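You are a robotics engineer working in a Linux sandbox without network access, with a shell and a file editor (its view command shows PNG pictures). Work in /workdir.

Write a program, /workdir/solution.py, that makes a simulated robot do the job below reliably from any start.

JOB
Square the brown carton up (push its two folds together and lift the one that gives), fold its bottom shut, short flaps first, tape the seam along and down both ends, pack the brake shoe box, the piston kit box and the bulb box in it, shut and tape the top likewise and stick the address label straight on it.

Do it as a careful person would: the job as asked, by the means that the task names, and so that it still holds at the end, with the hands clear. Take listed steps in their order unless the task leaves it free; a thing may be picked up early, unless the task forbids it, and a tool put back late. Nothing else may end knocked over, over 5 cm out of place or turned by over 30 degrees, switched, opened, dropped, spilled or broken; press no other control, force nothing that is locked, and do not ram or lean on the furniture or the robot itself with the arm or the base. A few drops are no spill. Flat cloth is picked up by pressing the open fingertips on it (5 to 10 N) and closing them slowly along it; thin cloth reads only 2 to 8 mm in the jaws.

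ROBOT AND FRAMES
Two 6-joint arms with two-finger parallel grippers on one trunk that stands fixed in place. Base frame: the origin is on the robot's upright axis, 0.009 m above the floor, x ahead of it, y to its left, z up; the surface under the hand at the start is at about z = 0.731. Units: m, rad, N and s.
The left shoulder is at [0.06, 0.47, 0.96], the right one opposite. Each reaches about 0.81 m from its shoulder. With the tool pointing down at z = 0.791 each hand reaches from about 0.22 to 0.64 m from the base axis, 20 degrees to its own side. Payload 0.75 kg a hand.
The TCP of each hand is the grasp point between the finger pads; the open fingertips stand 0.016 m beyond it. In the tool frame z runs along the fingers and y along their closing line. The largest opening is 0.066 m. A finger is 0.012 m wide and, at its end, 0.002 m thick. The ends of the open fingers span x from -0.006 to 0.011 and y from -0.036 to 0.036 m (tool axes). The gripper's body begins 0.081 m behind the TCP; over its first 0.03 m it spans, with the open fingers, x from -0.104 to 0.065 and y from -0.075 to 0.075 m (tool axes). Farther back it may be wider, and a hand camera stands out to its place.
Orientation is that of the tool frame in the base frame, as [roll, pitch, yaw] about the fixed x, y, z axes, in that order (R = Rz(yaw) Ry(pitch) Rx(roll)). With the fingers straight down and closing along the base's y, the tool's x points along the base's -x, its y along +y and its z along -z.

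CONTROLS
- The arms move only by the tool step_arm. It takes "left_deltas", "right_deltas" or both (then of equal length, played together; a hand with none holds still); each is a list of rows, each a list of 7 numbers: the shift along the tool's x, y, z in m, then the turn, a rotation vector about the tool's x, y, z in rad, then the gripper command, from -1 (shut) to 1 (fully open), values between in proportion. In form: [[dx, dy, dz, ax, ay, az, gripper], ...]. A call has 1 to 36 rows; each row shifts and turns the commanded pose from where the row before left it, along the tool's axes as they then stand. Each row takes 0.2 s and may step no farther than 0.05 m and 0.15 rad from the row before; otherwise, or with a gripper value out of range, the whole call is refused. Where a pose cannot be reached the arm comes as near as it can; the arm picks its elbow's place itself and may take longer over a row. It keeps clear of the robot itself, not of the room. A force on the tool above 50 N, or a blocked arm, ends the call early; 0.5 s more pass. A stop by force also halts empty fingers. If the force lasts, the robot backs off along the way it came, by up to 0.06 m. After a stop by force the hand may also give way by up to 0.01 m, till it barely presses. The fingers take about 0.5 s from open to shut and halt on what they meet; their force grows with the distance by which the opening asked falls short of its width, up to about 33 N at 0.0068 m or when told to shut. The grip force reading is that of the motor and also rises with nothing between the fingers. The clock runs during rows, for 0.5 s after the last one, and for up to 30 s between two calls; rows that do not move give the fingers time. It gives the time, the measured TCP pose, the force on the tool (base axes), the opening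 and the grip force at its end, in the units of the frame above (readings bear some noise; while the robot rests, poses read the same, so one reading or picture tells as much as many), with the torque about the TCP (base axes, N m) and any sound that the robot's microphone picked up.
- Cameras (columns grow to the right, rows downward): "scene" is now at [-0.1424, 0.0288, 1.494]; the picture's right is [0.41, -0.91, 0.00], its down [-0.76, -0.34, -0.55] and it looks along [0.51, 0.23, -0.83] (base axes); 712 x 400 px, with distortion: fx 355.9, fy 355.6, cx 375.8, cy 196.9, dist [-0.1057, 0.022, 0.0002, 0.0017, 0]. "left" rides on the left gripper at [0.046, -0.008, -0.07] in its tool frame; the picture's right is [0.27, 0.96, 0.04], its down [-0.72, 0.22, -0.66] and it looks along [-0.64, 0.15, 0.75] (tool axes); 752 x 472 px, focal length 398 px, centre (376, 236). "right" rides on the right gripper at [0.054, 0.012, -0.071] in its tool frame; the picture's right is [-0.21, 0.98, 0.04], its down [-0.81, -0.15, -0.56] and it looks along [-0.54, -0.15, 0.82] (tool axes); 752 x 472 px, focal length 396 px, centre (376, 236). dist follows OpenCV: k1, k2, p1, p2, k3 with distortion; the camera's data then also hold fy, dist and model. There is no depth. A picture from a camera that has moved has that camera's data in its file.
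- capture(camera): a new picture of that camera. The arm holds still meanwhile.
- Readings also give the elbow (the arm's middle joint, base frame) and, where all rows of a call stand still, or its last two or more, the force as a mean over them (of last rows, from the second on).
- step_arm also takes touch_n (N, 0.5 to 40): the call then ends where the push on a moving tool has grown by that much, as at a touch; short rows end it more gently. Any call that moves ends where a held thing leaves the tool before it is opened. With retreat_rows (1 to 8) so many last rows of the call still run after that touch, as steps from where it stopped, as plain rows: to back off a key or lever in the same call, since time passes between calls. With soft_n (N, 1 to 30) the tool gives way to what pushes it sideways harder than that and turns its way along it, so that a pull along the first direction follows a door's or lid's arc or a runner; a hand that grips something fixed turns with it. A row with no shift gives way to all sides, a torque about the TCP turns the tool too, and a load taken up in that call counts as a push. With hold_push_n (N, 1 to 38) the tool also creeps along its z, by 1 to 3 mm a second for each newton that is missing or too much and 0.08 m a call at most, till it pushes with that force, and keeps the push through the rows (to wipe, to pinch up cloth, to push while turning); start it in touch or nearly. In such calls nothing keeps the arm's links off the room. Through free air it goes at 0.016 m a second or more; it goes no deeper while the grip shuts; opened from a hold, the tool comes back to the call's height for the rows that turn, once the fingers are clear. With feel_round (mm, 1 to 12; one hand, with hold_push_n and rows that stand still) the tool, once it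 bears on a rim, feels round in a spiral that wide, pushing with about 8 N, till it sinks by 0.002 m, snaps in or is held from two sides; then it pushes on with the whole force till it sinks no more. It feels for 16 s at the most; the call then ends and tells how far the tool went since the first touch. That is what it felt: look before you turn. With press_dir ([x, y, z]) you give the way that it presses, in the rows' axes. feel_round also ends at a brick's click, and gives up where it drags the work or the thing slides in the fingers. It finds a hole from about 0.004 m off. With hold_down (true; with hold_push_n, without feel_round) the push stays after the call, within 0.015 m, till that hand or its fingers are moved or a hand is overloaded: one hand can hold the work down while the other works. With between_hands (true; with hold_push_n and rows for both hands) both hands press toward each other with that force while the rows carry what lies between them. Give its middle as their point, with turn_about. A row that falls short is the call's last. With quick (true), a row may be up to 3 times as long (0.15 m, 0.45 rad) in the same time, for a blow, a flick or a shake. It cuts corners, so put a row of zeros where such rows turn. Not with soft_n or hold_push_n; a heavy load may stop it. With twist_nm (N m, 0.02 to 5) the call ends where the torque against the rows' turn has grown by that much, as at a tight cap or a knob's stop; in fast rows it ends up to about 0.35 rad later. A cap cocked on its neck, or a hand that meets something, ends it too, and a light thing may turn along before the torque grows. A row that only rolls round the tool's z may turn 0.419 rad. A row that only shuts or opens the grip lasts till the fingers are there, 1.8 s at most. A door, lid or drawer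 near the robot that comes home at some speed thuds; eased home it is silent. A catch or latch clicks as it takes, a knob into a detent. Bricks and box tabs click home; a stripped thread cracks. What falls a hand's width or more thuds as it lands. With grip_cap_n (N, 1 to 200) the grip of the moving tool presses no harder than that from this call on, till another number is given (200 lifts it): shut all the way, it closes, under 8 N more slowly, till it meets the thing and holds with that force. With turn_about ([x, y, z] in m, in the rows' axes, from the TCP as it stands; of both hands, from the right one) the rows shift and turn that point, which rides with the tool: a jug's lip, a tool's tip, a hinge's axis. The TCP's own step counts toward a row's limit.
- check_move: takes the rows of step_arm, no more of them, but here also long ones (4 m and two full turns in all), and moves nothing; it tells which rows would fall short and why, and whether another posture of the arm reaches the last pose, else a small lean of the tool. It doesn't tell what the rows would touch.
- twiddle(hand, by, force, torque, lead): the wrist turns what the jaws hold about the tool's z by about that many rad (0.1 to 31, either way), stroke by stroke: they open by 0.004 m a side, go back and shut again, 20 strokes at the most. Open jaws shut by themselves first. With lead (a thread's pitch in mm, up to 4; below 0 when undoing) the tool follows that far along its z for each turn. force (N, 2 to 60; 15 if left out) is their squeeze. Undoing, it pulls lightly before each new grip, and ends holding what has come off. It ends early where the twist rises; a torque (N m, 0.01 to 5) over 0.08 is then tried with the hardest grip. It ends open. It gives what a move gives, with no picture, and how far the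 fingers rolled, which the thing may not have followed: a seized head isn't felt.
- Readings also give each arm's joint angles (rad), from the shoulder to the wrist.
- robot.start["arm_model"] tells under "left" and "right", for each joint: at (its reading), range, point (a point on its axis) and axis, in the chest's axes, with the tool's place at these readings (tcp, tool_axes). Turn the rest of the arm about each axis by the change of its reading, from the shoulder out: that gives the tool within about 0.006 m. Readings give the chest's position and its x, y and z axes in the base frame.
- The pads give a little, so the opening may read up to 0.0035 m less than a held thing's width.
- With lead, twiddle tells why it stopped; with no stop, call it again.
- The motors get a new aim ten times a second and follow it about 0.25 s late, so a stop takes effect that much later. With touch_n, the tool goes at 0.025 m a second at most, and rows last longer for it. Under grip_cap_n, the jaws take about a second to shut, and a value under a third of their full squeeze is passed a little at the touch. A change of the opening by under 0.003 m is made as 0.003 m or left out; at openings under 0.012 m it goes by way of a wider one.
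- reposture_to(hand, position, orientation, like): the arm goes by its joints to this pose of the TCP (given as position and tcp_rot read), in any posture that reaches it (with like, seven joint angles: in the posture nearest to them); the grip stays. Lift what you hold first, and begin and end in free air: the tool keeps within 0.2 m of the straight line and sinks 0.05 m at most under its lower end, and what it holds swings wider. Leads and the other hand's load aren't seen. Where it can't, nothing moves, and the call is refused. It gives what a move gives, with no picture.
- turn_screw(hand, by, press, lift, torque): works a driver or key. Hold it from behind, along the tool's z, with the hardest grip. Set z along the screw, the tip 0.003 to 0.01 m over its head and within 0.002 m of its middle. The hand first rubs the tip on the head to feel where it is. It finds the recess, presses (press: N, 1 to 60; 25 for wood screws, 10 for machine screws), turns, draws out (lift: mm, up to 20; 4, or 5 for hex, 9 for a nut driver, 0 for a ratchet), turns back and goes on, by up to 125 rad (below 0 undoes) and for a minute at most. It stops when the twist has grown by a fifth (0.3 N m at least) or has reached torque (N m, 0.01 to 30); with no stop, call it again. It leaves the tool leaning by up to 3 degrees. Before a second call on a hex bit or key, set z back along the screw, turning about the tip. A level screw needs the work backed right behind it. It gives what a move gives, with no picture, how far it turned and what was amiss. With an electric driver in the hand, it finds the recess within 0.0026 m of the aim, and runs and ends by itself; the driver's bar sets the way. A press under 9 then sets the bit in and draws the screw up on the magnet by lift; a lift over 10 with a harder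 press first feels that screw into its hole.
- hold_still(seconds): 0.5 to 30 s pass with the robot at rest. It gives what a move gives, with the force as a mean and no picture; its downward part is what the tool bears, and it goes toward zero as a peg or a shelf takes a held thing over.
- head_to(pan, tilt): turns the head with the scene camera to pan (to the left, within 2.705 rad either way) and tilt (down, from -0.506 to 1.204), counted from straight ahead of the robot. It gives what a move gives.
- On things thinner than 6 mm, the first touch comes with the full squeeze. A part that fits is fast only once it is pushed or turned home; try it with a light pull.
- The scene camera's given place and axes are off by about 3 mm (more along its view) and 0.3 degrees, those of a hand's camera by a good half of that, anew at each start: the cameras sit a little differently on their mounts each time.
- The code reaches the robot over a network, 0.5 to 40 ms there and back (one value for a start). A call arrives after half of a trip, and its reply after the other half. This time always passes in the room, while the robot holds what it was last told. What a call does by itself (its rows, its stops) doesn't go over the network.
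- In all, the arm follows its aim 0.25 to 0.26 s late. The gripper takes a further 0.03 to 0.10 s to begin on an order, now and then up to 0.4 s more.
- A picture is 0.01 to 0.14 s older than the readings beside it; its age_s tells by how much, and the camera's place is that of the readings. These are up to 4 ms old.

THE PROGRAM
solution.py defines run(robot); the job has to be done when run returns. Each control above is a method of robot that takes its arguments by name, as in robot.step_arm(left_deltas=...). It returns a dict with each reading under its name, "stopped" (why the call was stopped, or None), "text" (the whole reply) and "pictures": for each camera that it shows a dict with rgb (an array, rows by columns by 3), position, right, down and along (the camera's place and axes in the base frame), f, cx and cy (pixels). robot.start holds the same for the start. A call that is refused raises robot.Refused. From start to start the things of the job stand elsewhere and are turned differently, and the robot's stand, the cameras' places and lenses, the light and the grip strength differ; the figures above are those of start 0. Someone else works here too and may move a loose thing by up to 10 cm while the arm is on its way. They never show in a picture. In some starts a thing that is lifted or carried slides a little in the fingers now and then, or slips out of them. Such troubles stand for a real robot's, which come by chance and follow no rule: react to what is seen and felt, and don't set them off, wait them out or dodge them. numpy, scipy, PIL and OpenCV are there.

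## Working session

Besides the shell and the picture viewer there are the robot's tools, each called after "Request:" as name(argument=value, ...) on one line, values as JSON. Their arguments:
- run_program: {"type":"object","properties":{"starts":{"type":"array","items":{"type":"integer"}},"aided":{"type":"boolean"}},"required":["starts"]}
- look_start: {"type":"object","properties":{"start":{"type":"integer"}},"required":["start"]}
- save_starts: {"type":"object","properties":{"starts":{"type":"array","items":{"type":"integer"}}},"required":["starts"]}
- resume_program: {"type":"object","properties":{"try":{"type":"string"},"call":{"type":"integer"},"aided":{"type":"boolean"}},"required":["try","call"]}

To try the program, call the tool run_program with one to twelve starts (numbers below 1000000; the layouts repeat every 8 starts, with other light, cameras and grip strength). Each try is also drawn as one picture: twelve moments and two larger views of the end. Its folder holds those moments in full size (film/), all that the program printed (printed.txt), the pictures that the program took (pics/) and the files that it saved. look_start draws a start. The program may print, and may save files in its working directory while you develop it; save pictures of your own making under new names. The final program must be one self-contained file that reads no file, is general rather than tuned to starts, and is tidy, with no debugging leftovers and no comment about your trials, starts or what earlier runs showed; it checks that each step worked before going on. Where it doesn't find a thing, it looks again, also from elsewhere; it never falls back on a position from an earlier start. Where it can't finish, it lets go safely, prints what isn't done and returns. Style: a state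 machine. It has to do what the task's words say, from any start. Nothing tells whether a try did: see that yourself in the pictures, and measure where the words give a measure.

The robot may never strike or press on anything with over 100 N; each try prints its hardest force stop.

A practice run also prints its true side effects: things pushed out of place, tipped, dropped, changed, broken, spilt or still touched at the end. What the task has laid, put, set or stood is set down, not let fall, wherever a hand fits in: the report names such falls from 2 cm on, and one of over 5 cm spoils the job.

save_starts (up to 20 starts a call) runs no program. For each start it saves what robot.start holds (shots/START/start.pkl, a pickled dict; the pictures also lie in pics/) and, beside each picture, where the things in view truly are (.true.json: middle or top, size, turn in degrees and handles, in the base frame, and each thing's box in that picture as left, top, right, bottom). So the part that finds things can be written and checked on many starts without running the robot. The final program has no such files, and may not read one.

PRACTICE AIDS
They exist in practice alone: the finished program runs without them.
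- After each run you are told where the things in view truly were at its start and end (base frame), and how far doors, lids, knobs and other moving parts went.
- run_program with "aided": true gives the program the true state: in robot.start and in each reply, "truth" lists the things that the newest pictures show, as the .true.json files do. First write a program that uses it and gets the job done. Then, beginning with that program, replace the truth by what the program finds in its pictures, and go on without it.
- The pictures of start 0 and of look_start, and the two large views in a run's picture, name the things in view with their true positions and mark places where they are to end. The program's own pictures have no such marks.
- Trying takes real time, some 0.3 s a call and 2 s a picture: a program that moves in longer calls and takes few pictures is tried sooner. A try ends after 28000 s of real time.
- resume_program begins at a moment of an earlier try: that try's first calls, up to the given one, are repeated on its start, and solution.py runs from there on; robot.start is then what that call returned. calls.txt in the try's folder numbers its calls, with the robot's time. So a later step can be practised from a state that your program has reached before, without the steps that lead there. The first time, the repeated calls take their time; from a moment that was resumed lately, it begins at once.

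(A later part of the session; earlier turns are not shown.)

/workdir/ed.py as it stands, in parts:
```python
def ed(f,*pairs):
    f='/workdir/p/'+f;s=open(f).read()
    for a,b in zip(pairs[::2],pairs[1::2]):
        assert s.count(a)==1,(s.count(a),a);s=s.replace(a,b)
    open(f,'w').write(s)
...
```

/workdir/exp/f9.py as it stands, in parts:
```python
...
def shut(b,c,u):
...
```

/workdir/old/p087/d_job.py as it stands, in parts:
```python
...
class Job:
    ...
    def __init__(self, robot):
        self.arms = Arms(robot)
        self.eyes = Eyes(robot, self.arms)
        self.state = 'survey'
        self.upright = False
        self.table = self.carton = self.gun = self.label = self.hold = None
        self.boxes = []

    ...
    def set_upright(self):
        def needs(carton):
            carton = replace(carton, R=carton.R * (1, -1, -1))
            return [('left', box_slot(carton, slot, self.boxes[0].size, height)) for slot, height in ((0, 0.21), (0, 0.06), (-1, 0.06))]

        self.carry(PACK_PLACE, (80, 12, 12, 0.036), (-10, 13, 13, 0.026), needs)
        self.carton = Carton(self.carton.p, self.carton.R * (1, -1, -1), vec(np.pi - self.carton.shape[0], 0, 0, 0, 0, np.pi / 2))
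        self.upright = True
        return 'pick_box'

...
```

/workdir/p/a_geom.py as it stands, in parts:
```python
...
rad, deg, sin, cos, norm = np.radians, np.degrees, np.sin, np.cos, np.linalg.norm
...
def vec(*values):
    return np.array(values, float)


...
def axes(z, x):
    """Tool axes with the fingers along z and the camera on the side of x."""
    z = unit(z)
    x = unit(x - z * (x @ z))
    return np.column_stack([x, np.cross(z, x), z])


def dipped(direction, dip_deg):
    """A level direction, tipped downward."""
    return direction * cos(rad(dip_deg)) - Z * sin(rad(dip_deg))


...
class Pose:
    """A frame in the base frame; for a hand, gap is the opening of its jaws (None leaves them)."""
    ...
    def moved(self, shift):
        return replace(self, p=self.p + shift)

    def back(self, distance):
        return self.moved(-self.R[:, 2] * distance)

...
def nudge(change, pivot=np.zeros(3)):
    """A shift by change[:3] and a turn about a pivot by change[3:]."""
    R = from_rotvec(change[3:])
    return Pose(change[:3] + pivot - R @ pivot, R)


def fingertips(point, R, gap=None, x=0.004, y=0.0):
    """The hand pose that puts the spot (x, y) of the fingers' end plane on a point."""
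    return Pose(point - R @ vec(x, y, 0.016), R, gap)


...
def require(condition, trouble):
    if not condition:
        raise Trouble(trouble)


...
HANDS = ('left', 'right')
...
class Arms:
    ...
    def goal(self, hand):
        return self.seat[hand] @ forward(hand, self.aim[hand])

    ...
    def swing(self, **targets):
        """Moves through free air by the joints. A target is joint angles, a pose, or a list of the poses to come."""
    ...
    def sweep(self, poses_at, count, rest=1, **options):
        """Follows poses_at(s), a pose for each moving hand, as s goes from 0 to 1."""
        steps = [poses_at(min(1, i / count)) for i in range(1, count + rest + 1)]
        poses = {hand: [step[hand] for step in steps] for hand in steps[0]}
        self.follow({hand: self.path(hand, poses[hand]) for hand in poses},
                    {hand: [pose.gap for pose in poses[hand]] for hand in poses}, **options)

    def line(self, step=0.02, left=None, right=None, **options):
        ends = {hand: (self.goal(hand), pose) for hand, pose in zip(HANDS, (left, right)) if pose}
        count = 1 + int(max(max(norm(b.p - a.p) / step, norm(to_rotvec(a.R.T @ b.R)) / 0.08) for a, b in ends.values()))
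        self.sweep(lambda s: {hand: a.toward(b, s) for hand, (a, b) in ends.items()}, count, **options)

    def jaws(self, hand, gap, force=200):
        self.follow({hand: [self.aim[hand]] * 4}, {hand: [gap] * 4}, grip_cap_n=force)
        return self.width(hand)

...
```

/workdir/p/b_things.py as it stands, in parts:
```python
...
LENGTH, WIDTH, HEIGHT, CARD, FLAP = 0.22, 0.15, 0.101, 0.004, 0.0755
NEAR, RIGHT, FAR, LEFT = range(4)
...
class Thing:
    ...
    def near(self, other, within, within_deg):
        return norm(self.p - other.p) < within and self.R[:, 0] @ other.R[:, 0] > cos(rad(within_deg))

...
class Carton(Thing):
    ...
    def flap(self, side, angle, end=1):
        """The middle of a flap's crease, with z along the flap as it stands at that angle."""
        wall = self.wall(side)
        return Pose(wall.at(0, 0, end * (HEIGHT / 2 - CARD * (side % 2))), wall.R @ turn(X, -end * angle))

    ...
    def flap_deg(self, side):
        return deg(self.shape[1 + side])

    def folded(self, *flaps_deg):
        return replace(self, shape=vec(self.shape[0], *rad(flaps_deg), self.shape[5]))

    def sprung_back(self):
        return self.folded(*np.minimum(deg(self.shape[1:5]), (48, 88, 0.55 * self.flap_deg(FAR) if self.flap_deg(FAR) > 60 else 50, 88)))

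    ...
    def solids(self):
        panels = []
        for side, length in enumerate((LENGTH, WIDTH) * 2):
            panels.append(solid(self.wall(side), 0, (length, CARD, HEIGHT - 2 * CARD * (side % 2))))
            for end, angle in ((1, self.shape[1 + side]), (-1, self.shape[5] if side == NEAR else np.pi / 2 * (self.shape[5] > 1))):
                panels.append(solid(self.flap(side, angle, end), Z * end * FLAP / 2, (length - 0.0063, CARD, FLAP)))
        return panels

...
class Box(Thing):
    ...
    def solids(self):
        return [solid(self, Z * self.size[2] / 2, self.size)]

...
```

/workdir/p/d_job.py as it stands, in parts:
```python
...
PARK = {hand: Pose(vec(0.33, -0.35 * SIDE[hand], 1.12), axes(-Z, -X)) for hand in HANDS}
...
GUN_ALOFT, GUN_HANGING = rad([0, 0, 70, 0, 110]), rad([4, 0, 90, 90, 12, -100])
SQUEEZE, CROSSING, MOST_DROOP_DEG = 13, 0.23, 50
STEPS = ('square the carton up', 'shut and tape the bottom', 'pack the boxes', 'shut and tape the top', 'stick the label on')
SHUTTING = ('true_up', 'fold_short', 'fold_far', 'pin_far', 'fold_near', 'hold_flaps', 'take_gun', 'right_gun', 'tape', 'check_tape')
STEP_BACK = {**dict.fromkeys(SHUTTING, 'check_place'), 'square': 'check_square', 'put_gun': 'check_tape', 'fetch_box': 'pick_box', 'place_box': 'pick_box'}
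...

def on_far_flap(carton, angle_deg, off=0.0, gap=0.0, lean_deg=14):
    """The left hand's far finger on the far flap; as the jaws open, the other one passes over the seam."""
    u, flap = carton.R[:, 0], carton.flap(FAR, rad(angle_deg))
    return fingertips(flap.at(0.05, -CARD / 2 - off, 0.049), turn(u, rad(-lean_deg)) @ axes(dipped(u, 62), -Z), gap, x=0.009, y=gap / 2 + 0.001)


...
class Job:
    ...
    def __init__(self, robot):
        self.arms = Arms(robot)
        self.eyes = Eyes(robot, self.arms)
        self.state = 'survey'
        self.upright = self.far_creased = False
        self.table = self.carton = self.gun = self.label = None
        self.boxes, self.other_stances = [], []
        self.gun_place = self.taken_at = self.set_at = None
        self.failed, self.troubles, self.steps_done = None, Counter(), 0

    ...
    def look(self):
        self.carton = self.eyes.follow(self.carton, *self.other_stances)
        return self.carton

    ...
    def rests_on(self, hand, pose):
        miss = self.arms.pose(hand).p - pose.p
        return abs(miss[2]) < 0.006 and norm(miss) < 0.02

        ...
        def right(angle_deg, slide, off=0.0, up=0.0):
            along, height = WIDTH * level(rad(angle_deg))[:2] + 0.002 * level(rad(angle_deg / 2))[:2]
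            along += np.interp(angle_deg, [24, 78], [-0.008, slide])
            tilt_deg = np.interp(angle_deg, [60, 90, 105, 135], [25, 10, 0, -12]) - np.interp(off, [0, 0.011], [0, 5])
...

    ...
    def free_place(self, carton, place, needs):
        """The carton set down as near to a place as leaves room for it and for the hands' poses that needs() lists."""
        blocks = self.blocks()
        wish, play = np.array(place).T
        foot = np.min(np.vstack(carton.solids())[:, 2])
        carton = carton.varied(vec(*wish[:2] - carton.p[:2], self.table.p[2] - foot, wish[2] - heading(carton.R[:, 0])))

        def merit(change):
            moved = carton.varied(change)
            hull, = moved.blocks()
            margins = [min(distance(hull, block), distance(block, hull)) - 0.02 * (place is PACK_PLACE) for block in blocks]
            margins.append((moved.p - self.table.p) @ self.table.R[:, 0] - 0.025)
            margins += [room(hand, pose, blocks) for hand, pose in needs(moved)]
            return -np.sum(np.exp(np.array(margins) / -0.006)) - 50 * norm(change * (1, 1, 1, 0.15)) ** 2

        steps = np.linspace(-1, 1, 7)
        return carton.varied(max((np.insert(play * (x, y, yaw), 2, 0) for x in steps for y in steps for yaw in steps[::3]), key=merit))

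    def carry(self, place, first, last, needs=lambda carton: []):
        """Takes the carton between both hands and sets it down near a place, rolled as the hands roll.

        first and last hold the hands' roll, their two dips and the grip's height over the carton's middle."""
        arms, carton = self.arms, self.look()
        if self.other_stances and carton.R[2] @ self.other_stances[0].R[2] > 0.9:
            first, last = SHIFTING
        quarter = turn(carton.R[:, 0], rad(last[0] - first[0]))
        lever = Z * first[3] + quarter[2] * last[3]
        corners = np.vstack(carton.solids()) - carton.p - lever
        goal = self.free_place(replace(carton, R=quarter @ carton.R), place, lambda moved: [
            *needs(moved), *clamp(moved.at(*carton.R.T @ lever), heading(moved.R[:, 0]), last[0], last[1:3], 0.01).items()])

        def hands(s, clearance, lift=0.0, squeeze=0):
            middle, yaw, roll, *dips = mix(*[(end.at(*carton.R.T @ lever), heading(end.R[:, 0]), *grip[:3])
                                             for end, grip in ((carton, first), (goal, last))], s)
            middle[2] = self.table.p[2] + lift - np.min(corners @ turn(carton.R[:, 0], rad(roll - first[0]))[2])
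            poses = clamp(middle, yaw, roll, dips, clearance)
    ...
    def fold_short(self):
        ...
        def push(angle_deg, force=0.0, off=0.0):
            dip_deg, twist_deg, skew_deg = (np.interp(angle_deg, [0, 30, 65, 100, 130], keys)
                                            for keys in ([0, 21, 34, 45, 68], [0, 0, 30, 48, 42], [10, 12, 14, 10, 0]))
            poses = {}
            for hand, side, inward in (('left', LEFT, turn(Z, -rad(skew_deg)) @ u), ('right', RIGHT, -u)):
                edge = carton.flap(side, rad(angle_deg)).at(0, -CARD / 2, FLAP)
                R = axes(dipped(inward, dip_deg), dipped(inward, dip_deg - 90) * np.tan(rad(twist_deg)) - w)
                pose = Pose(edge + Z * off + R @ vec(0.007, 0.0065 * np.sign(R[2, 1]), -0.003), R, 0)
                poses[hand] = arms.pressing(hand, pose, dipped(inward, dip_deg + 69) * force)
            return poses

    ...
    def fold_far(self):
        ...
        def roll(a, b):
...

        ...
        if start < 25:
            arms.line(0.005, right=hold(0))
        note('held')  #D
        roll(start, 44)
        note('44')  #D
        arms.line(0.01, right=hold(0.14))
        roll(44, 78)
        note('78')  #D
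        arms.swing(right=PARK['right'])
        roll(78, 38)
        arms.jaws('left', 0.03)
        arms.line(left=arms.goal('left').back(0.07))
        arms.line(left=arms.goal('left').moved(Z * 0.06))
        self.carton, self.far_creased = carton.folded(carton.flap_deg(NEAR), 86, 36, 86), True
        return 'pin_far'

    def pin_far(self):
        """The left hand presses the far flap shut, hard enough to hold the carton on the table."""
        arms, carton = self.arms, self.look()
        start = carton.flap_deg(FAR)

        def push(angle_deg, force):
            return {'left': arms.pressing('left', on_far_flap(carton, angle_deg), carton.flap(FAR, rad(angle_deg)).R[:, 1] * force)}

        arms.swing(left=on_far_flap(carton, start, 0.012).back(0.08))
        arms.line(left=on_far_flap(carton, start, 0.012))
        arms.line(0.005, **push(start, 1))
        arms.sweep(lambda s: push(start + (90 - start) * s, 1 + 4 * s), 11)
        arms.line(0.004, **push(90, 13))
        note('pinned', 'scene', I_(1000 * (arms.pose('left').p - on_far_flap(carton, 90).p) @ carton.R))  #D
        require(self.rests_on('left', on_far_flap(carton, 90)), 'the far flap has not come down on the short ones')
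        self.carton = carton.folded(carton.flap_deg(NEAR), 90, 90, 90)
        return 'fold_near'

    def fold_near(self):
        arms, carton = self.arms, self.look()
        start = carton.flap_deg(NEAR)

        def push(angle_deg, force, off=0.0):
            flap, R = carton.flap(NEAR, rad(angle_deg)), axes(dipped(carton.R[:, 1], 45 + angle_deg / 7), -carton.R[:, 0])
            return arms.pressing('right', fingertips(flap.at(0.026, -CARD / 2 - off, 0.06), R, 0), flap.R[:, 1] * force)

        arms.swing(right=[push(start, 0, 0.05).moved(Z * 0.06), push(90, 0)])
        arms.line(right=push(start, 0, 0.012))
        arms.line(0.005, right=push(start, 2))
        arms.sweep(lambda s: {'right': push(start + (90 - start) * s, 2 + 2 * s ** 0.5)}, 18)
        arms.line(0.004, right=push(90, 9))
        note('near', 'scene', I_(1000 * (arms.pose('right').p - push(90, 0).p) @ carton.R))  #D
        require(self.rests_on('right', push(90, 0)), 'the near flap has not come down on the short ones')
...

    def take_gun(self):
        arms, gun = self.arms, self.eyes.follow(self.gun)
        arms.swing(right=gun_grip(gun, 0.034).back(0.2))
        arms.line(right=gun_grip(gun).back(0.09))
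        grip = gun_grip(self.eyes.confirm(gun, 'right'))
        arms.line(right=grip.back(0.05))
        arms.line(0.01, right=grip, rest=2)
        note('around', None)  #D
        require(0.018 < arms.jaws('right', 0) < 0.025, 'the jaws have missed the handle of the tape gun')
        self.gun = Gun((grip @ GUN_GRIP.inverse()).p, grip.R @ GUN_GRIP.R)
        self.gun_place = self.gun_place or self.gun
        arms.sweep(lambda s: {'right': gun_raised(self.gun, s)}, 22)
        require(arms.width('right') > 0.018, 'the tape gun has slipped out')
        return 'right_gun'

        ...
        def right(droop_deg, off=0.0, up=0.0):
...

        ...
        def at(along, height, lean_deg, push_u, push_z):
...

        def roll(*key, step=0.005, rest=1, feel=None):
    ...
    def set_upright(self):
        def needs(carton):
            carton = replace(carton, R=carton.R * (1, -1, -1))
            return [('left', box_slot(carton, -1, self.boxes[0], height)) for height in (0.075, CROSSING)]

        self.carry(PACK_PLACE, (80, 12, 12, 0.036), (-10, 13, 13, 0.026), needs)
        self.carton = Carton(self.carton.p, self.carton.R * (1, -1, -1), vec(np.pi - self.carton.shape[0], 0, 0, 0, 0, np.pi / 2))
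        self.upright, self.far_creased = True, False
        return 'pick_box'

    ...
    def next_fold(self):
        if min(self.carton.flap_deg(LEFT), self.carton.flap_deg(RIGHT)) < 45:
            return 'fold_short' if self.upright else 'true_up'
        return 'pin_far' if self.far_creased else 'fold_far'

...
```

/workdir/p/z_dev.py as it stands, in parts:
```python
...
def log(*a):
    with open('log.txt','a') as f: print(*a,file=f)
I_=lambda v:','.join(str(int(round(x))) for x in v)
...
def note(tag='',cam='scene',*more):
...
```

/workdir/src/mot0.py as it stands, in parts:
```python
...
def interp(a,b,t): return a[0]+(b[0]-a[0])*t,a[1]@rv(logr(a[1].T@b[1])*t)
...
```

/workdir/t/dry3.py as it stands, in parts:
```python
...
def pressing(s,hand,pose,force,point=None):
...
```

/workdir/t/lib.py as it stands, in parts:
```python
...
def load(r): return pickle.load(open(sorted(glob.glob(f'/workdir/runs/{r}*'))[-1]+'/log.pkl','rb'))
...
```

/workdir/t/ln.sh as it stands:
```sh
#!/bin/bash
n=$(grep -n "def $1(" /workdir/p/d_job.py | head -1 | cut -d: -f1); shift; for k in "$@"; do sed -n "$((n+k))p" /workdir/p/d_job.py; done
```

```bash
cd /workdir && cat ed.py && cp -r p old/p101 && python3 - <<'EOF'
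import re
s=open('p/d_job.py').read()
a=s.index("        arms.swing(right=PARK['right'])\n        roll(78, 38)")
b=s.index("    def take_gun(self):")
new='''        arms.swing(right=PARK['right'])
        roll(78, 60)
        self.carton = carton.folded(carton.flap_deg(NEAR), 87, 58, 87)
        return 'fold_near'

    def fold_near(self):
        """A finger's back bears down on the flap's edge, so that the carton neither slides nor tips; then the far flap is let go."""
        arms, carton = self.arms, self.look()
        u, w = carton.R[:, 0], carton.R[:, 1]

        def push(angle_deg, share=0.0, off=0.0):
            R = axes(dipped(w, np.interp(angle_deg, [0, 25, 90], [0, 21, 33])), -u)
            force = w * np.interp(angle_deg, [0, 25], [2, 0]) - Z * np.interp(angle_deg, [20, 45, 90], [7, 5.5, 5])
            return arms.pressing('right', on_edge(carton.flap(NEAR, rad(angle_deg)), R).moved(Z * off), force * share)

        arms.swing(right=[push(0, 0, 0.05), push(45), push(90)])
        arms.line(right=push(0, 0, 0.012))
        arms.line(0.004, right=push(0, 1))
        note('on')  #D
        for a in (0, 45):
            arms.sweep(lambda s: {'right': push(a + 45 * s, 1)}, 14)
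            note(a + 45, 'scene', I_(1000 * (arms.pose('right').p - push(a + 45).p) @ carton.R))  #D
            require(norm(arms.pose('right').p - push(a + 45).p) < 0.016, 'the near flap is jammed')
        arms.sweep(lambda s: {'right': push(90 - 45 * s, 0, 0.015 * s)}, 9)
        arms.line(right=push(30, 0, 0.05))
        held, crease = arms.goal('left'), carton.flap(FAR, 0).p
        arms.sweep(lambda s: {'left': nudge(vec(0, 0, 0, *u * rad(-22 * s)), crease) @ held}, 6)
        arms.jaws('left', 0.03)
        arms.line(left=arms.goal('left').back(0.07))
        arms.line(left=arms.goal('left').moved(Z * 0.06))
        self.carton = carton.folded(*CREASED)
        return 'hold_flaps'

    def hold_flaps(self):
        """Both long flaps are pressed shut at once; the left hand then spreads its fingers over the seam, which frees the right."""
        arms, carton = self.arms, self.look()

        def push(s, force, off=0.0):
            angles = np.interp(s, [0, 0.9], [CREASED[NEAR] - 4, 90]), np.interp(s, [0, 1], [CREASED[FAR] - 4, 90])
            poses = on_near_flap(carton, angles[0], off), on_far_flap(carton, angles[1], off)
            return {hand: arms.pressing(hand, pose, carton.flap(side, rad(angle)).R[:, 1] * force)
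                    for hand, side, angle, pose in zip(HANDS[::-1], (NEAR, FAR), angles, poses)}

        arms.swing(**{hand: [push(0, 0, 0.012)[hand].back(0.06), push(1, 0)[hand]] for hand in HANDS})
        arms.line(**push(0, 0, 0.012))
        arms.line(0.005, **push(0, 1))
        arms.sweep(lambda s: push(s, 1.5 + 3.5 * s), 13)
        arms.line(0.004, right=push(1, 9)['right'])
        note('shut', 'scene', *[I_(1000 * (arms.pose(hand).p - push(1, 0)[hand].p) @ carton.R) for hand in HANDS])  #D
        require(all(self.rests_on(*item) for item in push(1, 0).items()), 'the long flaps have not come down on the short ones')
        self.carton = carton.folded(90, 90, 90, 90)
        require(self.look().near(carton, 0.015, 7), 'the carton has slid away under the hands')
        carton = self.carton
        spread = on_far_flap(carton, 90, 0, 0.052, 0)
        arms.sweep(lambda s: {'left': arms.pressing('left', on_far_flap(carton, 90, 0, spread.gap * s), -Z * 5)}, 8)
        note('open', 'scene', I_(1000 * (arms.pose('left').p - on_far_flap(carton, 90, 0, 0.052).p) @ carton.R))  #D
        arms.line(0.004, left=arms.pressing('left', spread, -Z * 14))
        note('pressed', 'scene', I_(1000 * (arms.pose('left').p - spread.p) @ carton.R))  #D
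        require(self.rests_on('left', spread), 'the long flaps are not held shut')
        arms.line(0.01, right=arms.pose('right').back(0.05).moved(carton.R[:, 0] * 0.02))
        arms.swing(right=arms.aim['right'] - vec(0.6, 0.1, 0, 0, 0, 0))
        arms.swing(right=PARK['right'])
        return 'take_gun'

'''
s=s[:a]+new+s[b:]
open('p/d_job.py','w').write(s)
from ed import *
ed('d_job.py',
"def on_far_flap(carton,",'''def on_edge(flap, R):
    """The shut hand with the back of its lower finger on a flap's edge."""
    return Pose(flap.at(0, -CARD / 2, FLAP) + R @ vec(0.007, 0.0065 * np.sign(R[2, 1]), -0.003), R, 0)


def on_near_flap(carton, angle_deg, off=0.0):
    R = axes(dipped(carton.R[:, 1], 45 + angle_deg / 7), -carton.R[:, 0])
    return fingertips(carton.flap(NEAR, rad(angle_deg)).at(0.026, -CARD / 2 - off, 0.056), R, 0)


def on_far_flap(carton,''',
"""                edge = carton.flap(side, rad(angle_deg)).at(0, -CARD / 2, FLAP)
""","",
"pose = Pose(edge + Z * off + R @ vec(0.007, 0.0065 * np.sign(R[2, 1]), -0.003), R, 0)","pose = on_edge(carton.flap(side, rad(angle_deg)), R).moved(Z * off)",
"'fold_far', 'pin_far', ","'fold_far', ",
"self.upright = self.far_creased = False","self.upright = False",
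"self.upright, self.far_creased = True, False","self.upright = True",
"return 'pin_far' if self.far_creased else 'fold_far'","return 'fold_far' if self.carton.flap_deg(NEAR) < 30 else 'hold_flaps'",
"SQUEEZE, CROSSING,","CREASED = (48, 87, 40, 87)\nSQUEEZE, CROSSING,")
EOF
sed -n 1,200p t/dry3.py | cut -c1-260
```

```text
def ed(f,*pairs):
    f='/workdir/p/'+f;s=open(f).read()
    for a,b in zip(pairs[::2],pairs[1::2]):
        assert s.count(a)==1,(s.count(a),a);s=s.replace(a,b)
    open(f,'w').write(s)
def put(f,text):
    "replace the def (or class) that text begins with, up to the next one at the same level"
    import re
    f='/workdir/p/'+f;s=open(f).read();text=text.strip('\n');head=re.match(r' *(def|class) \w+[(:]',text).group(0);ind=len(head)-len(head.lstrip())
    assert s.count('\n'+head)==1,head
    i=s.index('\n'+head)+1;m=re.search(r'\n+(?=\n {0,%d}\S)'%ind,s[i:]);j=i+m.start() if m else len(s.rstrip('\n'))
    open(f,'w').write(s[:i]+text+s[j:])
# offline dry run with collision check on the layouts. dry3.py [layouts] [-s state,..] [-t mm] [-v]
exec(open('/workdir/t/h.py').read())
import argparse;from scipy.spatial import ConvexHull,cKDTree
ap=argparse.ArgumentParser();ap.add_argument('L',nargs='?',default='01234567');ap.add_argument('-s');ap.add_argument('-t',type=float,default=10);ap.add_argument('-v',action='store_true');ap.add_argument('-x');ap.add_argument('-k',action='store_true');A=ap.pars
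m.note=lambda *a,**k:None;m.checkpoint=lambda j:None;m.log=lambda *a:os.environ.get('G') and a[0] in os.environ['G'].split(',') and print(*a);m.tape_runs=lambda *a:True;m.refine=lambda v,t:(t,1);m.seen=m.note;m.SPY=types.SimpleNamespace(snd=[])
if A.x: exec(A.x,m.__dict__)
def dense(V,step):
    out=[V]
    for a,b,c in V[ConvexHull(V).simplices]:
        n=int(max(norm(b-a),norm(c-a),norm(c-b))/step)+1;out.append([a+(b-a)*i/n+(c-a)*j/n for i in range(n+1) for j in range(n+1-i)])
    out=np.vstack(out);_,i=np.unique(np.round(out/step).astype(int),axis=0,return_index=True);return np.vstack([V,out[i]])
O=Pose(np.zeros(3),np.eye(3));HS=[dense(v,0.012) for v in hand_solids(O,0)];NAMES=['f','f','rail','cam','motor','wrist']
def layout(n):
    T={t['name']:t for f in glob.glob(f'/workdir/shots/{n+8}/pics/*.true.json')+glob.glob(f'/workdir/shots/{n}/pics/*.true.json') for t in json.load(open(f))['things']}
    X_=json.load(open('/workdir/t/extra.json')).get(str(n),{});T={**T,**X_};T.setdefault('carton leaflet',dict(centre=[0.8,-0.13,0.86],yaw=-92));z=T['bulb box']['foot_top_z'][0]
    P=lambda k,h,d=0:(vec(*T[k]['centre'][:2],z+h),turn(Z,rad(T[k]['yaw']+d)))
    T['brown carton']['centre'][2]=z+0.002;lab=Label(*P('address label',FEEDER_HEIGHT,90));lf=Pose(*P('carton leaflet',0,90))
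    return dict(carton=flat_truth(T),table=Pose(vec([.27,.22,.32,.22,.27,.32,.27,.27][n],0,z),lf.R),gun=Gun(*P('red tape gun',0.029)),label=lab,leaf=lf,
        boxes=[Box(*P(k,0),T[k]['size'][0]/BOXES[k][1][0],k) for k in BOXES])
class Mock:
    class Refused(Exception): pass
    def __init__(s,n):
        s.start=pickle.load(open(f'/workdir/shots/{n}/start.pkl','rb'));s.W=layout(n);s.q={h:np.delete(s.start[h+'_joint angles'],2) for h in HANDS};s.g={h:WIDE for h in HANDS};s.cmd={h:forward(h,s.q[h]) for h in HANDS};s.worst={};s.t=0;s.held={}
    def rep(s):
        if s.g['left']>0.01: s.held={}
        if s.t>1500: raise Trouble('loop')
        r=dict(s.start,stopped=None,text='heard: rip snap');a=s.job.arms
        for h in HANDS: r[h+'_joint angles']=list(np.insert(a.aim[h],2,0));r[h+'_gripper_width']=s.width(h)
        return r
    def width(s,h):
        st=s.job.state
        return max(s.g[h],s.job.boxes[0].size[1] if h=='left' and s.g[h]<0.001 and st in('pick_box','place_box','fetch_box') else 0.022 if h=='right' and st in('take_gun','right_gun','tape','put_gun') else 0.003 if st in('fold_far','fold_near') else 0)
    def say(s,key,d):
        if d*1000<A.t:
            f=[x for x in traceback.extract_stack() if x.filename=='s' and hasattr(Job,x.name) and x.name!='run'][-1]
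            key=(s.job.state+'^'*s.job.upright,key);s.worst[key]=min(s.worst.get(key,(9,)),(d,f.lineno-getattr(Job,f.name).__code__.co_firstlineno))
    def pts(s,h):
        P=forward(h,s.q[h]);g=s.width(h);out=[(n,P.p+(V+Y*g/2*k)@P.R.T) for n,V,k in zip(NAMES,HS,(-1,1,0,0,0,0))];st=s.job.state
        fa=arm_solids(h,s.q[h],g)[6];out.append(('arm',np.vstack([fa[::2]+(fa[1::2]-fa[::2])*t for t in np.linspace(0,0.92,12)])))
        if s.g[h]<0.001 and h=='right' and st in('take_gun','right_gun','tape','put_gun'):
            G=P@GUN_GRIP.inverse();G=Gun(G.p,G.R);out+=[('GUN',np.vstack(G.solids())),('ROLLER',solid(G,GUN_ROLLER,(.025,.025,.058),DRUM))]
            if st!='tape' and 'swing' in [x.name for x in traceback.extract_stack()]:
                dr=rad(50) if st!='put_gun' else max(0,rad(50)-np.arccos(min(1,-P.R[2,2])));G=P@GUN_GRIP.inverse()@nudge(vec(0,0,0,0,dr,0),GUN_GRIP.p);out.append(('DROOP',np.vstack([Gun(G.p,G.R).solids()[1],solid(G,GUN_ROLLER,(.025,.025,.058),DRUM)])))
        if s.g[h]<0.001 and h=='left' and st in('pick_box','place_box','fetch_box'):
            b=s.job.boxes[0];loc=s.held.setdefault(b.name,(dense(b.solids()[0],0.015)-P.p)@P.R);out.append(('BOX',P.p+loc@P.R.T))
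        return out
    def check(s,hands):
        j=s.job;W=s.W;st=j.state;z=W['table'].p[2];c=j.carton or W['carton']
        if A.s and st not in A.s.split(',') or A.k: return
        P={h:s.pts(h) for h in HANDS};lf=W['leaf']
        obs=[('leaf',solid(Pose(lf.at(-0.096,0,0),lf.R@turn(Y,rad(36))),Z*0.163,(0.004,0.42,0.327))),('deck',solid(O,(-0.13,0,0.54),(0.6,1.2,0.6))),('table',solid(W['table'],(0.3,0,-0.1),(0.6,2,0.2))),('fence',solid(lf,(-0.3,0.73,0.1),(0.8,0.2,0.54)))]
        obs+=[('feeder',b) for b in W['label'].blocks()[:1 if 'label' in st else 2]]+[(b.name[:3],b.solids()[0]) for b in (j.boxes[st in('pick_box','place_box','fetch_box'):] if j.table else W['boxes'])]
        if st not in('take_gun','right_gun','tape','put_gun'): obs+=[('gun',b) for b in W['gun'].blocks()]
        carrying=[x.name for x in traceback.extract_stack()]
        if not('carry' in carrying and 'swing' not in carrying) and st!='square':
            cs=c.solids();obs+=[('wall',b) for b in cs[::3]]
            if 'swing' in carrying or 'box' in st: obs+=[('flap',b) for b in cs[1::3]]
        for h in hands:
            al=np.vstack([v for n,v in P[h]])
            for on,B in obs:
                if distance(al,B)*1000<A.t:
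                    for n,V in P[h]:
                        if on=='table' and (n in('GUN','ROLLER','BOX') or st=='square') or on=='wall' and n in('f','ROLLER','BOX') and 'swing' not in carrying: continue
                        s.say(f'{h[0]}.{n}-{on}',distance(V,B))
        L,R=P.values();tr=cKDTree(np.vstack([v for n,v in L]));own=np.concatenate([[n]*len(v) for n,v in L])
        for n,V in R:
            d,i=tr.query(V,distance_upper_bound=0.05)
            if d.min()<0.05: s.say(f'r.{n}-l.{own[i[d.argmin()]]}',d.min()-0.006)
    def step_arm(s,**k):
        hs=[h for h in HANDS if h+'_deltas' in k];N=len(k[hs[0]+'_deltas']);assert N<=36;s.t+=N*0.2+0.5
        for i in range(N):
            for h in hs:
                r=np.array(k[h+'_deltas'][i]);P=s.cmd[h];P=s.cmd[h]=Pose(P.at(*r[:3]),P.R@from_rotvec(r[3:6]));q=joint_path(h,s.q[h],[P])[0];assert abs(r[6])<=1
                if not A.s or s.job.state in A.s:
                    if s.t>6: s.say(h[0]+'.reach',spare_reach(h,P)-0.01)
                    s.say(h[0]+'.q%d'%(1+np.minimum(q-JOINT_LOW,JOINT_HIGH-q).argmin()),deg(joint_room(q))/1000);s.say(h[0]+'.jump',(0.45-np.abs(q-s.q[h]).max())/10)
                s.q[h]=q;s.g[h]=0.033*(r[6]+1)
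            if i%2==0 or i==N-1: s.check(hs)
        if A.v and (not A.s or s.job.state in A.s): print(s.job.state,*[f'{h[0]} {I_(deg(s.q[h]))}' for h in hs])
        return s.rep()
    def reposture_to(s,hand,like,**k):
        s.q[hand]=np.delete(like,2);s.cmd[hand]=forward(hand,s.q[hand]);return s.rep()
    def __getattr__(s,n): return lambda **k:s.rep()
Arms.command=lambda s,h:s.aim[h]
_p=Arms.pressing
def pressing(s,hand,pose,force,point=None):
    s.robot.say(hand[0]+'.reach',spare_reach(hand,_p(s,hand,pose,force,point))-0.01);return pose
Arms.pressing=pressing
class Ideal(Eyes):
    view=lambda s,*a:None
    confirm=lambda s,t,*a,**k:t
    follow=lambda s,*a,**k:a[-1]
    def identify(s,things,*a): return things[-1]
    def shows(s,*a): return True
    def find_carton(s,v): return s.robot.W['carton']
    def calibrate(s,v,c): s.robot.nv=len(v);return c,[1]
    def find_rest(s,c): return [s.robot.W[k] for k in('table','gun','label')]+[list(s.robot.W['boxes'])]
if os.path.exists('/workdir/t/ideal.py'): exec(open('/workdir/t/ideal.py').read())
m.Eyes=Ideal
def one(n):
    r=Mock(n);j=r.job=Job(r);out=[];places=[]
    try:
        while j.state!='done':
            st=j.state;j.state=getattr(j,st)()
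            if st in('stand','tip_over','set_upright','shift'): places.append(f'({I_([*j.carton.p[:2]*1000,deg(heading(j.carton.R[:,0]))])})')
            if st in('fold_far','fold_near') and not j.upright: j.carton=j.carton.varied(vec(.004,0,0,rad(3.5)))
            if st==A.s=='survey': break
    except Trouble as e: out.append(f'  {st}: {e} '+str([x.lineno-getattr(Job,x.name).__code__.co_firstlineno for x in traceback.extract_tb(e.__traceback__) if hasattr(Job,x.name)]))
    by={}
    for (st,k),(d,ln) in r.worst.items(): by.setdefault(st,[]).append(f'{k} {d*1000:.0f}@{ln}')
    return '\n'.join([f'L{n} t={r.t:.0f} views {r.nv} '+' '.join(places)]+[f'  {st}: '+', '.join(v) for st,v in by.items()]+out)
from multiprocessing import Pool
with Pool(2) as p:
    for o in p.imap(one,map(int,A.L)): print(o)
```

```bash
cd /workdir && export OPENBLAS_NUM_THREADS=1 && ./mk2 >/dev/null && time python3 t/dry3.py 0147 -s fold_far,fold_near,hold_flaps -t 8
```

```text
L0 t=925 views 18 (410,-70,-69) (413,-80,-75) (317,-60,-80) (415,-85,-66)
L1 t=955 views 20 (380,-100,-69) (380,-80,-86) (333,-40,-100) (415,-40,-60)
  square: r.reach 4@55
L4 t=943 views 16 (390,-85,-69) (380,-80,-86) (300,-60,-90) (405,-85,-66)
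L7 t=948 views 16 (380,-100,-69) (380,-80,-86) (300,-80,-90) (415,-85,-66)
real	0m27.047s
user	0m40.959s
sys	0m0.309s
```

```bash
cd /workdir && ./LG 101_start20 34 37 200; echo; ./LG 100_start25 35 39 200
```

```text
== 34 shift
  [140] look carto(318,-62,800,-90) by(1,-4,0) 90,0,1,3,2,82 0.92 | sq90
  [141] look carto(318,-63,800,-90) by(0,0,0) 90,0,1,3,1,81 0.92 l(318,108,943) lag(0,0,1) w43 r(316,-233,943) lag(1,0,1) w43 | sq90 confirm
   squeezed l(319,67,844) lag(-6,-8,7) w43 r(317,-192,843) lag(-3,6,4) w43 |
  [142] lifted l(317,67,860) lag(-4,-7,12) w43 r(313,-193,860) lag(1,6,9) w43 | sq90
  [143] moved l(352,35,862) lag(1,-8,13) w43 r(456,-202,862) lag(-7,15,7) w43 | sq90
  [144] look carto(401,-84,809,-65) by(84,-22,25) 88,0,5,6,0,81 0.95 | sq90
== 35 fold_short
  [145] look carto(401,-84,809,-66) by(0,0,0) 88,0,5,6,0,81 0.94 | sq90
  [146] look carto(402,-84,809,-65) by(0,0,0) 89,-1,5,6,0,80 0.96 l(347,21,988) lag(0,-1,-1) w0 r(443,-194,988) lag(0,1,-1) w0 | sq90 confirm
  [147] 30 l(363,-16,928) lag(-1,0,-4) w0 r(428,-159,929) lag(-1,2,-4) w0 | sq90 tl10 tr14
  [148] 65 l(387,-48,914) lag(-7,2,-21) w0 r(418,-118,906) lag(0,-7,-11) w0 | sq90 tl37 tr48
  [149] 100 l(389,-58,864) lag(-4,5,-17) w0 r(412,-105,856) lag(5,-11,-7) w0 | sq90 tl81 tr89
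  [150] 122 l(384,-55,832) lag(-2,9,-13) w0 r(406,-104,824) lag(15,-19,-3) w0 | sq90 tl103 tr111
  [151] TROUBLE a short flap is jammed | sq90 tl103 tr111
== 36 recover

== 35 shift
  [149] look carto(332,-41,805,-99) by(0,0,0) 89,-2,1,5,3,86 0.97 | sq92
  [150] look carto(332,-41,805,-99) by(0,0,0) 88,-2,1,5,3,85 0.98 l(358,127,943) lag(1,1,-1) w45 r(306,-209,942) lag(0,1,0) w43 | sq92 confirm
   squeezed l(351,87,843) lag(-7,-9,4) w42 r(315,-169,842) lag(-4,6,5) w43 |
  [151] lifted l(350,87,860) lag(-5,-9,10) w42 r(314,-169,862) lag(-3,6,6) w43 | sq92
  [152] moved l(300,79,860) lag(3,-6,12) w42 r(409,-158,867) lag(-10,12,1) w43 | sq92
  [153] look carto(353,-41,807,-64) by(21,0,34) 87,0,3,5,1,85 0.92 | sq92
== 36 fold_short
  [154] look carto(353,-41,807,-64) by(0,0,0) 87,0,3,5,1,85 0.93 | sq92
  [155] look carto(353,-40,807,-64) by(0,0,0) 87,-1,3,5,1,84 0.90 l(296,63,985) lag(0,0,1) w0 r(396,-149,985) lag(1,0,0) w0 | sq92 confirm
  [156] 30 l(314,27,930) lag(-2,0,-6) w0 r(382,-115,924) lag(-2,2,-1) w0 | sq92 tl17 tr26
  [157] 65 l(336,-7,912) lag(-6,4,-20) w0 r(371,-79,896) lag(0,-1,-4) w0 | sq92 tl44 tr60
  [158] 100 l(339,-14,857) lag(-3,3,-10) w0 r(369,-67,850) lag(2,-5,-2) w0 | sq92 tl89 tr97
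  [159] 122 l(335,-8,825) lag(-3,4,-7) w0 r(371,-74,822) lag(3,-5,-3) w0 | sq92 tl111 tr121
  [160] 60 l(328,0,910) lag(0,-1,4) w0 r(370,-81,911) lag(3,-1,3) w0 | sq92 tl58 tr63
  [161] look carto(348,-31,807,-64) by(-6,10,0) 88,-2,69,5,65,85 0.95 | sq92 tl58 tr63
== 37 fold_far
  [162] look carto(348,-31,807,-64) by(0,0,0) 88,-2,74,5,65,84 0.95 | sq92 tl58 tr63
  [163] held l(368,86,914) lag(2,3,0) w3 r(350,-1,856) lag(6,-11,-10) w65 | sq92 tf2 tl87 tr81
  [164] 44 l(339,73,905) lag(-1,1,-7) w7 | sq90 tf28 tl91 tr83
== 38 fold_near
  [165] look carto(349,-33,807,-60) by(2,-2,4) 90,-1,89,68,88,85 0.97 l(322,64,876) lag(2,3,-5) w5 | sq90 tf66 tl88 tr88
  [166] near r(307,-45,879) lag(4,-9,-17) w0 | sq90 tb64 tf70 tl88 tr88 6
== 39 hold_flaps
  [167] look carto(364,-28,807,-58) by(15,5,3) 90,90,91,35,90,85 0.81 l(296,127,978) lag(1,1,-2) w30 | sq90 tb69 tf40 tl88 tr88
  [168] pinned l(364,32,878) lag(-1,2,-8) w0 | sq90 tb71 tf83 tl89 tr89
  [169] open l(363,33,881) lag(-22,-12,-6) w50 | sq90 tb69 tf79 tl89 tr89
  [170] pressed l(363,32,881) lag(-28,-9,-24) w50 | sq90 tb75 tf78 tl89 tr89 4
```

```bash
cd /workdir && cat t/h.py | cut -c1-220 | head -40; python3 - <<'EOF'
import pickle
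S=pickle.load(open('runs/101_start20/log.pkl','rb'))
for i in (41,140,145):
    print(i,S[i]['job']['table'][2]['p'],S[i]['found'][2]['p'])
    for t in S[i]['truth']:
        if 'carton' in t['name'] and ('wall' in t['name'] or t['name']=='brown carton' or 'left' in t['name'] or 'front' in t['name']): print('  ',{k:v for k,v in t.items() if k in('name','centre','size','foot_top_z','now','hinge','axis_point','point')})
EOF
```

```text
import sys,types,pickle,glob,json,time,os,numpy as np
m=types.ModuleType('sol');sys.modules['sol']=m
exec(compile(''.join(open(f).read() for f in sorted(glob.glob('/workdir/p/*.py'))),'s','exec'),m.__dict__);from sol import *
sys.path.insert(0,'/workdir/t');from mont import mont
class Fake:
    def __init__(s,r): s.start=r
def rundir(r): return sorted(glob.glob('/workdir/runs/'+r+'*'))[-1]
def shots(r): return pickle.load(open((r if '/' in r else rundir(r))+'/log.pkl','rb'))
from scipy.optimize import least_squares
def mkview(l,off=None,err=None,seat=None):
    a=Arms(Fake(l['r']));p=dict(l['pic'])
    if p['rgb'].ndim==1: p['rgb']=cv2.imdecode(p['rgb'],1)
    off=l.get('off') if off is None else off;err=l.get('err') if err is None else err
    if off: a.offset=off
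    a.seat=seat or rich(l.get('seat')) or a.seat
    v=View(l['cam'],p,a,err[l['cam']] if err else np.zeros(6));v.raw=p['rgb'];return v
def draw(v,*things,crop=None,s=1,reach=3):
    im=v.raw[...,::-1].copy();im[v.blind>0]=im[v.blind>0]*0.7+np.array([50,0,0]);im=cv2.resize(im,None,fx=s,fy=s,interpolation=cv2.INTER_CUBIC if s>1 else cv2.INTER_AREA)
    for t in things:
        W,N=v.outline(t.solids())
        for p in v.project(W@np.vstack(t.solids())): cv2.circle(im,tuple(np.int32((p+.5)*s)),1,(0,0,255),-1)
        for p in v.edges(t,reach).pixels: cv2.circle(im,tuple(np.int32((p+.5)*s)),1,(0,255,0),-1)
    if crop:
        c=np.int32(v.project(things[0].p)*s);w,h=np.int32(np.array(crop)*s);im=cv2.getRectSubPix(im,(int(w),int(h)),(float(c[0]),float(c[1])))
    return im
def flat_truth(T):
    T={t['name'].replace('brown carton ',''):t for t in T} if isinstance(T,list) else T
    u=level(rad(T['brown carton']['yaw']));u*=-np.sign(u[1]);R=np.column_stack([u,Z,np.cross(u,Z)])
    return Carton(vec(*T['brown carton']['centre'])+R@(level(rad(2))*0.075+Y*0.002),R,rad([2,0,0,0,0,0]))
def diff(a,b,per=np.pi): return f"d({I_((a.p-b.p)*1000)}) {deg(wrap(heading(a.R[:,0])-heading(b.R[:,0]),per)):.1f}"
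def final(r,i=-1):
    sv,tr=pickle.load(open(rundir(r)+'/saves.pkl','rb'));a,b,c,T=pickle.loads(sv[i][2]);return rich(a),rich(b),rich(c),T
def cal76(n):
    "views, carton, and truth moved into the calibrated frame"
    off,err,seat,c=pickle.load(open('/workdir/t/cal76.pkl','rb'))[n];c=rich(c);L=shots(f'076_start{n}');V=[mkview(l,off,err,rich(seat)) for l in L];T=final(f'076_start{n}')[3]
    for v,l in zip(V,L): v.tag=l['tag']
    T={**json.load(open('/workdir/t/extra.json'))[str(n)],**T};t=flat_truth(T);G=Pose(c.p,c.R)@Pose(t.p,t.R).inverse()
    return V,c,{k:G@Pose(vec(*x['centre']),turn(Z,rad(x['yaw']))) for k,x in T.items() if x.get('yaw') is not None and 'centre' in x},T
def wire(v,solids,im=None,col=(0,255,0)):
    im=v.raw[...,::-1].copy() if im is None else im
41 [ 0.27362166 -0.17721029  0.74567184] [ 0.38785415 -0.09393472  0.87169695]
   {'name': 'brown carton', 'centre': [0.316, -0.121, 0.872], 'size': [0.22, 0.101, 0.004], 'foot_top_z': [0.821, 0.922]}
   {'name': 'brown carton front bottom flap', 'centre': [0.316, -0.121, 0.961], 'now': 0.0}
   {'name': 'brown carton right wall', 'centre': [0.432, -0.192, 0.872], 'now': 89.6}
   {'name': 'brown carton left bottom flap', 'centre': [0.341, 0.013, 0.957], 'now': -0.0}
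   {'name': 'brown carton back wall', 'centre': [0.457, -0.059, 0.872], 'now': 90.4}
   {'name': 'brown carton front top flap', 'centre': [0.316, -0.12, 0.783], 'now': 0.3}
   {'name': 'brown carton left wall', 'centre': [0.341, 0.013, 0.872], 'now': 89.6}
140 [ 0.27362166 -0.17721029  0.74567184] [ 0.31787593 -0.0624333   0.79985947]
   {'name': 'brown carton', 'centre': [0.394, -0.06, 0.798], 'size': [0.22, 0.101, 0.004], 'foot_top_z': [0.747, 0.848]}
   {'name': 'brown carton right wall', 'centre': [0.317, -0.172, 0.798], 'now': 89.8}
   {'name': 'brown carton front top flap', 'centre': [0.393, -0.06, 0.887], 'now': 0.5}
   {'name': 'brown carton left top flap', 'centre': [0.317, 0.052, 0.883], 'now': -0.0}
   {'name': 'brown carton left wall', 'centre': [0.317, 0.052, 0.798], 'now': 89.8}
   {'name': 'brown carton back wall', 'centre': [0.24, -0.06, 0.798], 'now': 90.2}
145 [ 0.27362166 -0.17721029  0.74567184] [ 0.40149821 -0.08422683  0.80853725]
   {'name': 'brown carton', 'centre': [0.475, -0.049, 0.798], 'size': [0.22, 0.101, 0.004], 'foot_top_z': [0.747, 0.848]}
   {'name': 'brown carton right wall', 'centre': [0.451, -0.183, 0.798], 'now': 89.8}
   {'name': 'brown carton back wall', 'centre': [0.335, -0.113, 0.798], 'now': 90.2}
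   {'name': 'brown carton front top flap', 'centre': [0.474, -0.049, 0.887], 'now': 0.5}
   {'name': 'brown carton left top flap', 'centre': [0.358, 0.021, 0.883], 'now': -0.0}
```

```bash
cd /workdir && python3 - <<'EOF'
from ed import *
ed('b_things.py',
"    def sprung_back(self):",'''    def corners(self):
        """Its corners as they bear on the table: each flap either straight or shut."""
        return np.vstack(replace(self, shape=vec(self.shape[0], *np.pi / 2 * (self.shape[1:] > 1))).solids())

    def sprung_back(self):''',
"(-1, self.shape[5] if side == NEAR else np.pi / 2 * (self.shape[5] > 1))","(-1, np.pi / 2 if self.shape[5] > 1 else self.shape[5] * (side == NEAR))")
ed('d_job.py',"foot = np.min(np.vstack(carton.solids())[:, 2])","foot = np.min(carton.corners()[:, 2])",
"corners = np.vstack(carton.solids()) - carton.p - lever","corners = carton.corners() - carton.p - lever")
EOF
cat t/gw.py | cut -c1-250; export OPENBLAS_NUM_THREADS=1; python3 t/gw.py 101_start24; ./LG 101_start24 10 14 420
```

```text
exec(open('/workdir/t/h.py').read())
for r in sorted(sum((glob.glob(f'/workdir/runs/{a}*') for a in sys.argv[1:]),[])):
    T={}
    for i,s in enumerate(shots(r)):
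        now={t['name']:t for t in s['truth'] or []};T.update(now)
        if s['tag'] in('ready','hold','end','try') and 'red tape gun' in now:
            g=now['red tape gun'];j=rich(s['job']);c=j['carton'];w=level(rad(T['brown carton']['yaw']+90))
            mid=vec(*T['brown carton inside']['top']);C,H=vec(*g['centre']),vec(*g['handles'][0])
            P=rich(s['seat'])['right']@forward('right',np.delete(s['r']['right_joint angles'],2)+s['off']['right'])@GUN_GRIP.inverse()
            print(r[-11:],i,s['tag'],'true h,c,roller',I_(vec((H-mid)@w,(C-mid)@w,(C+(C-H)*1.45-mid)@w)*1000),'think',I_(vec(*[(P.at(*x)-c.p)@c.R[:,1] for x in((-.088,-.017,0),(0,0,0),GUN_ROLLER)])*1000),'carton',I_([(mid-c.p)@w*1000]),'c uz err',I_(

101_start24 66 hold true h,c,roller -4,-7,-12 think 3,-3,-11 carton 3 c uz err -4,-49 {'yaw': 131.0, 'tilt': 88} -57
101_start24 67 end true h,c,roller -6,-15,-28 think 2,-4,-13 carton 5 c uz err -5,-51 {'yaw': -65.0, 'tilt': 88} -57
101_start24 88 hold true h,c,roller -2,-7,-14 think 4,-3,-16 carton 1 c uz err -4,-50 {'yaw': 132.0, 'tilt': 88} -57
101_start24 89 end true h,c,roller -2,-10,-20 think 5,-3,-16 carton 3 c uz err -1,-48 {'yaw': -63.0, 'tilt': 89} -57
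== 10 take_gun
  [59] look tape (406,-460,761,-69) by(6,-2,0) 0 0.93 | sq92 bb90 bf90 bl90 br90 tb-3 tf6
  [60] look tape (407,-457,761,-69) by(0,3,0) 0 0.79 r(376,-425,851) lag(-1,0,-1) w34 | sq92 bb90 bf90 bl90 br90 tb-3 tf6 confirm
   around r(375,-421,760) lag(0,-1,0) w34 |
== 11 right_gun
  [61] look carto(415,-66,858,-57) by(-4,-1,0) 92,90,96,93,90,7 0.91 r(398,-483,1032) lag(1,-1,5) w22 | sq92 bb90 bf90 bl90 br90 tb-3 tf6 droop5
  [62] beside r(477,-197,1035) lag(-2,0,12) w22 | sq92 bb90 bf90 bl90 br90 tb-3 tf6 droop10
  [63] righted r(477,-198,1045) lag(-2,1,6) w22 | sq92 bb90 bf90 bl90 br90 tb-3 tf6 droop1
== 12 tape
  [64] look carto(415,-66,858,-57) by(0,0,0) 92,90,100,93,90,7 0.91 r(626,-478,1249) lag(-5,0,13) w22 | sq92 bb90 bf90 bl90 br90 tb-3 tf6 droop2
  [65] look tape (563,-293,1033,116) by(2,1,-7) 4 0.43 r(565,-300,1080) lag(0,1,4) w22 | sq92 bb90 bf90 bl90 br90 tb-3 tf6 droop2
  [66] hold l(420,60,924) lag(-2,3,-27) w0 r(497,-194,1096) lag(-1,2,-4) w22 | sq92 bb90 bf90 bl90 tf4 droop2
  [67] end r(277,149,979) lag(12,-3,10) w22 | sq92 bb90 bf90 bl90 tf2 droop-2
  roll 142,-41>0,-1,0 126,-41>1,-1,-6r 126,-22>1,-2,-11r 126,-2>0,-2,-11r 124,20>-6,-1,-2 110,19>-3,1,-2 103,12>5,0,3r 70,12>4,0,2r 0,12>4,0,3 -60,12>3,-1,3s -105,12>3,-2,3 -130,10>-2,-2,-4 -130,-15>-1,0,4 -126,-16>3,-1,1 -126,-17>6,-1,-5 -126,-18>10,0,-4 -126,-36>13,-1,5 -126,-54>13,-2,0 -126,-53>10,0,5 -130,-53>9,1,9! -152,-50>13,-1,5! -166,60>14,0,-5 100,100>14,2,0
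== 13 put_gun
== 14 check_tape
  [68] look carto(420,-65,858,-57) by(5,1,0) 92,85,102,93,90,3 0.93 | sq92 bb90 bf90 bl90 tf2
  tape 101,101,101,102,101,101,101,102,102,100,102,100,100,100,101,100,101,102,101,101,101,101,102,101,101,97,65,51,40,40,39,40,39,40,40
  tape 101,99,99,100,99
  tape 76,76,77,74,71
  [72] TROUBLE the tape does not run along the whole seam and down both ends | sq92 bb90 bf90 bl90 br90 tf2
```

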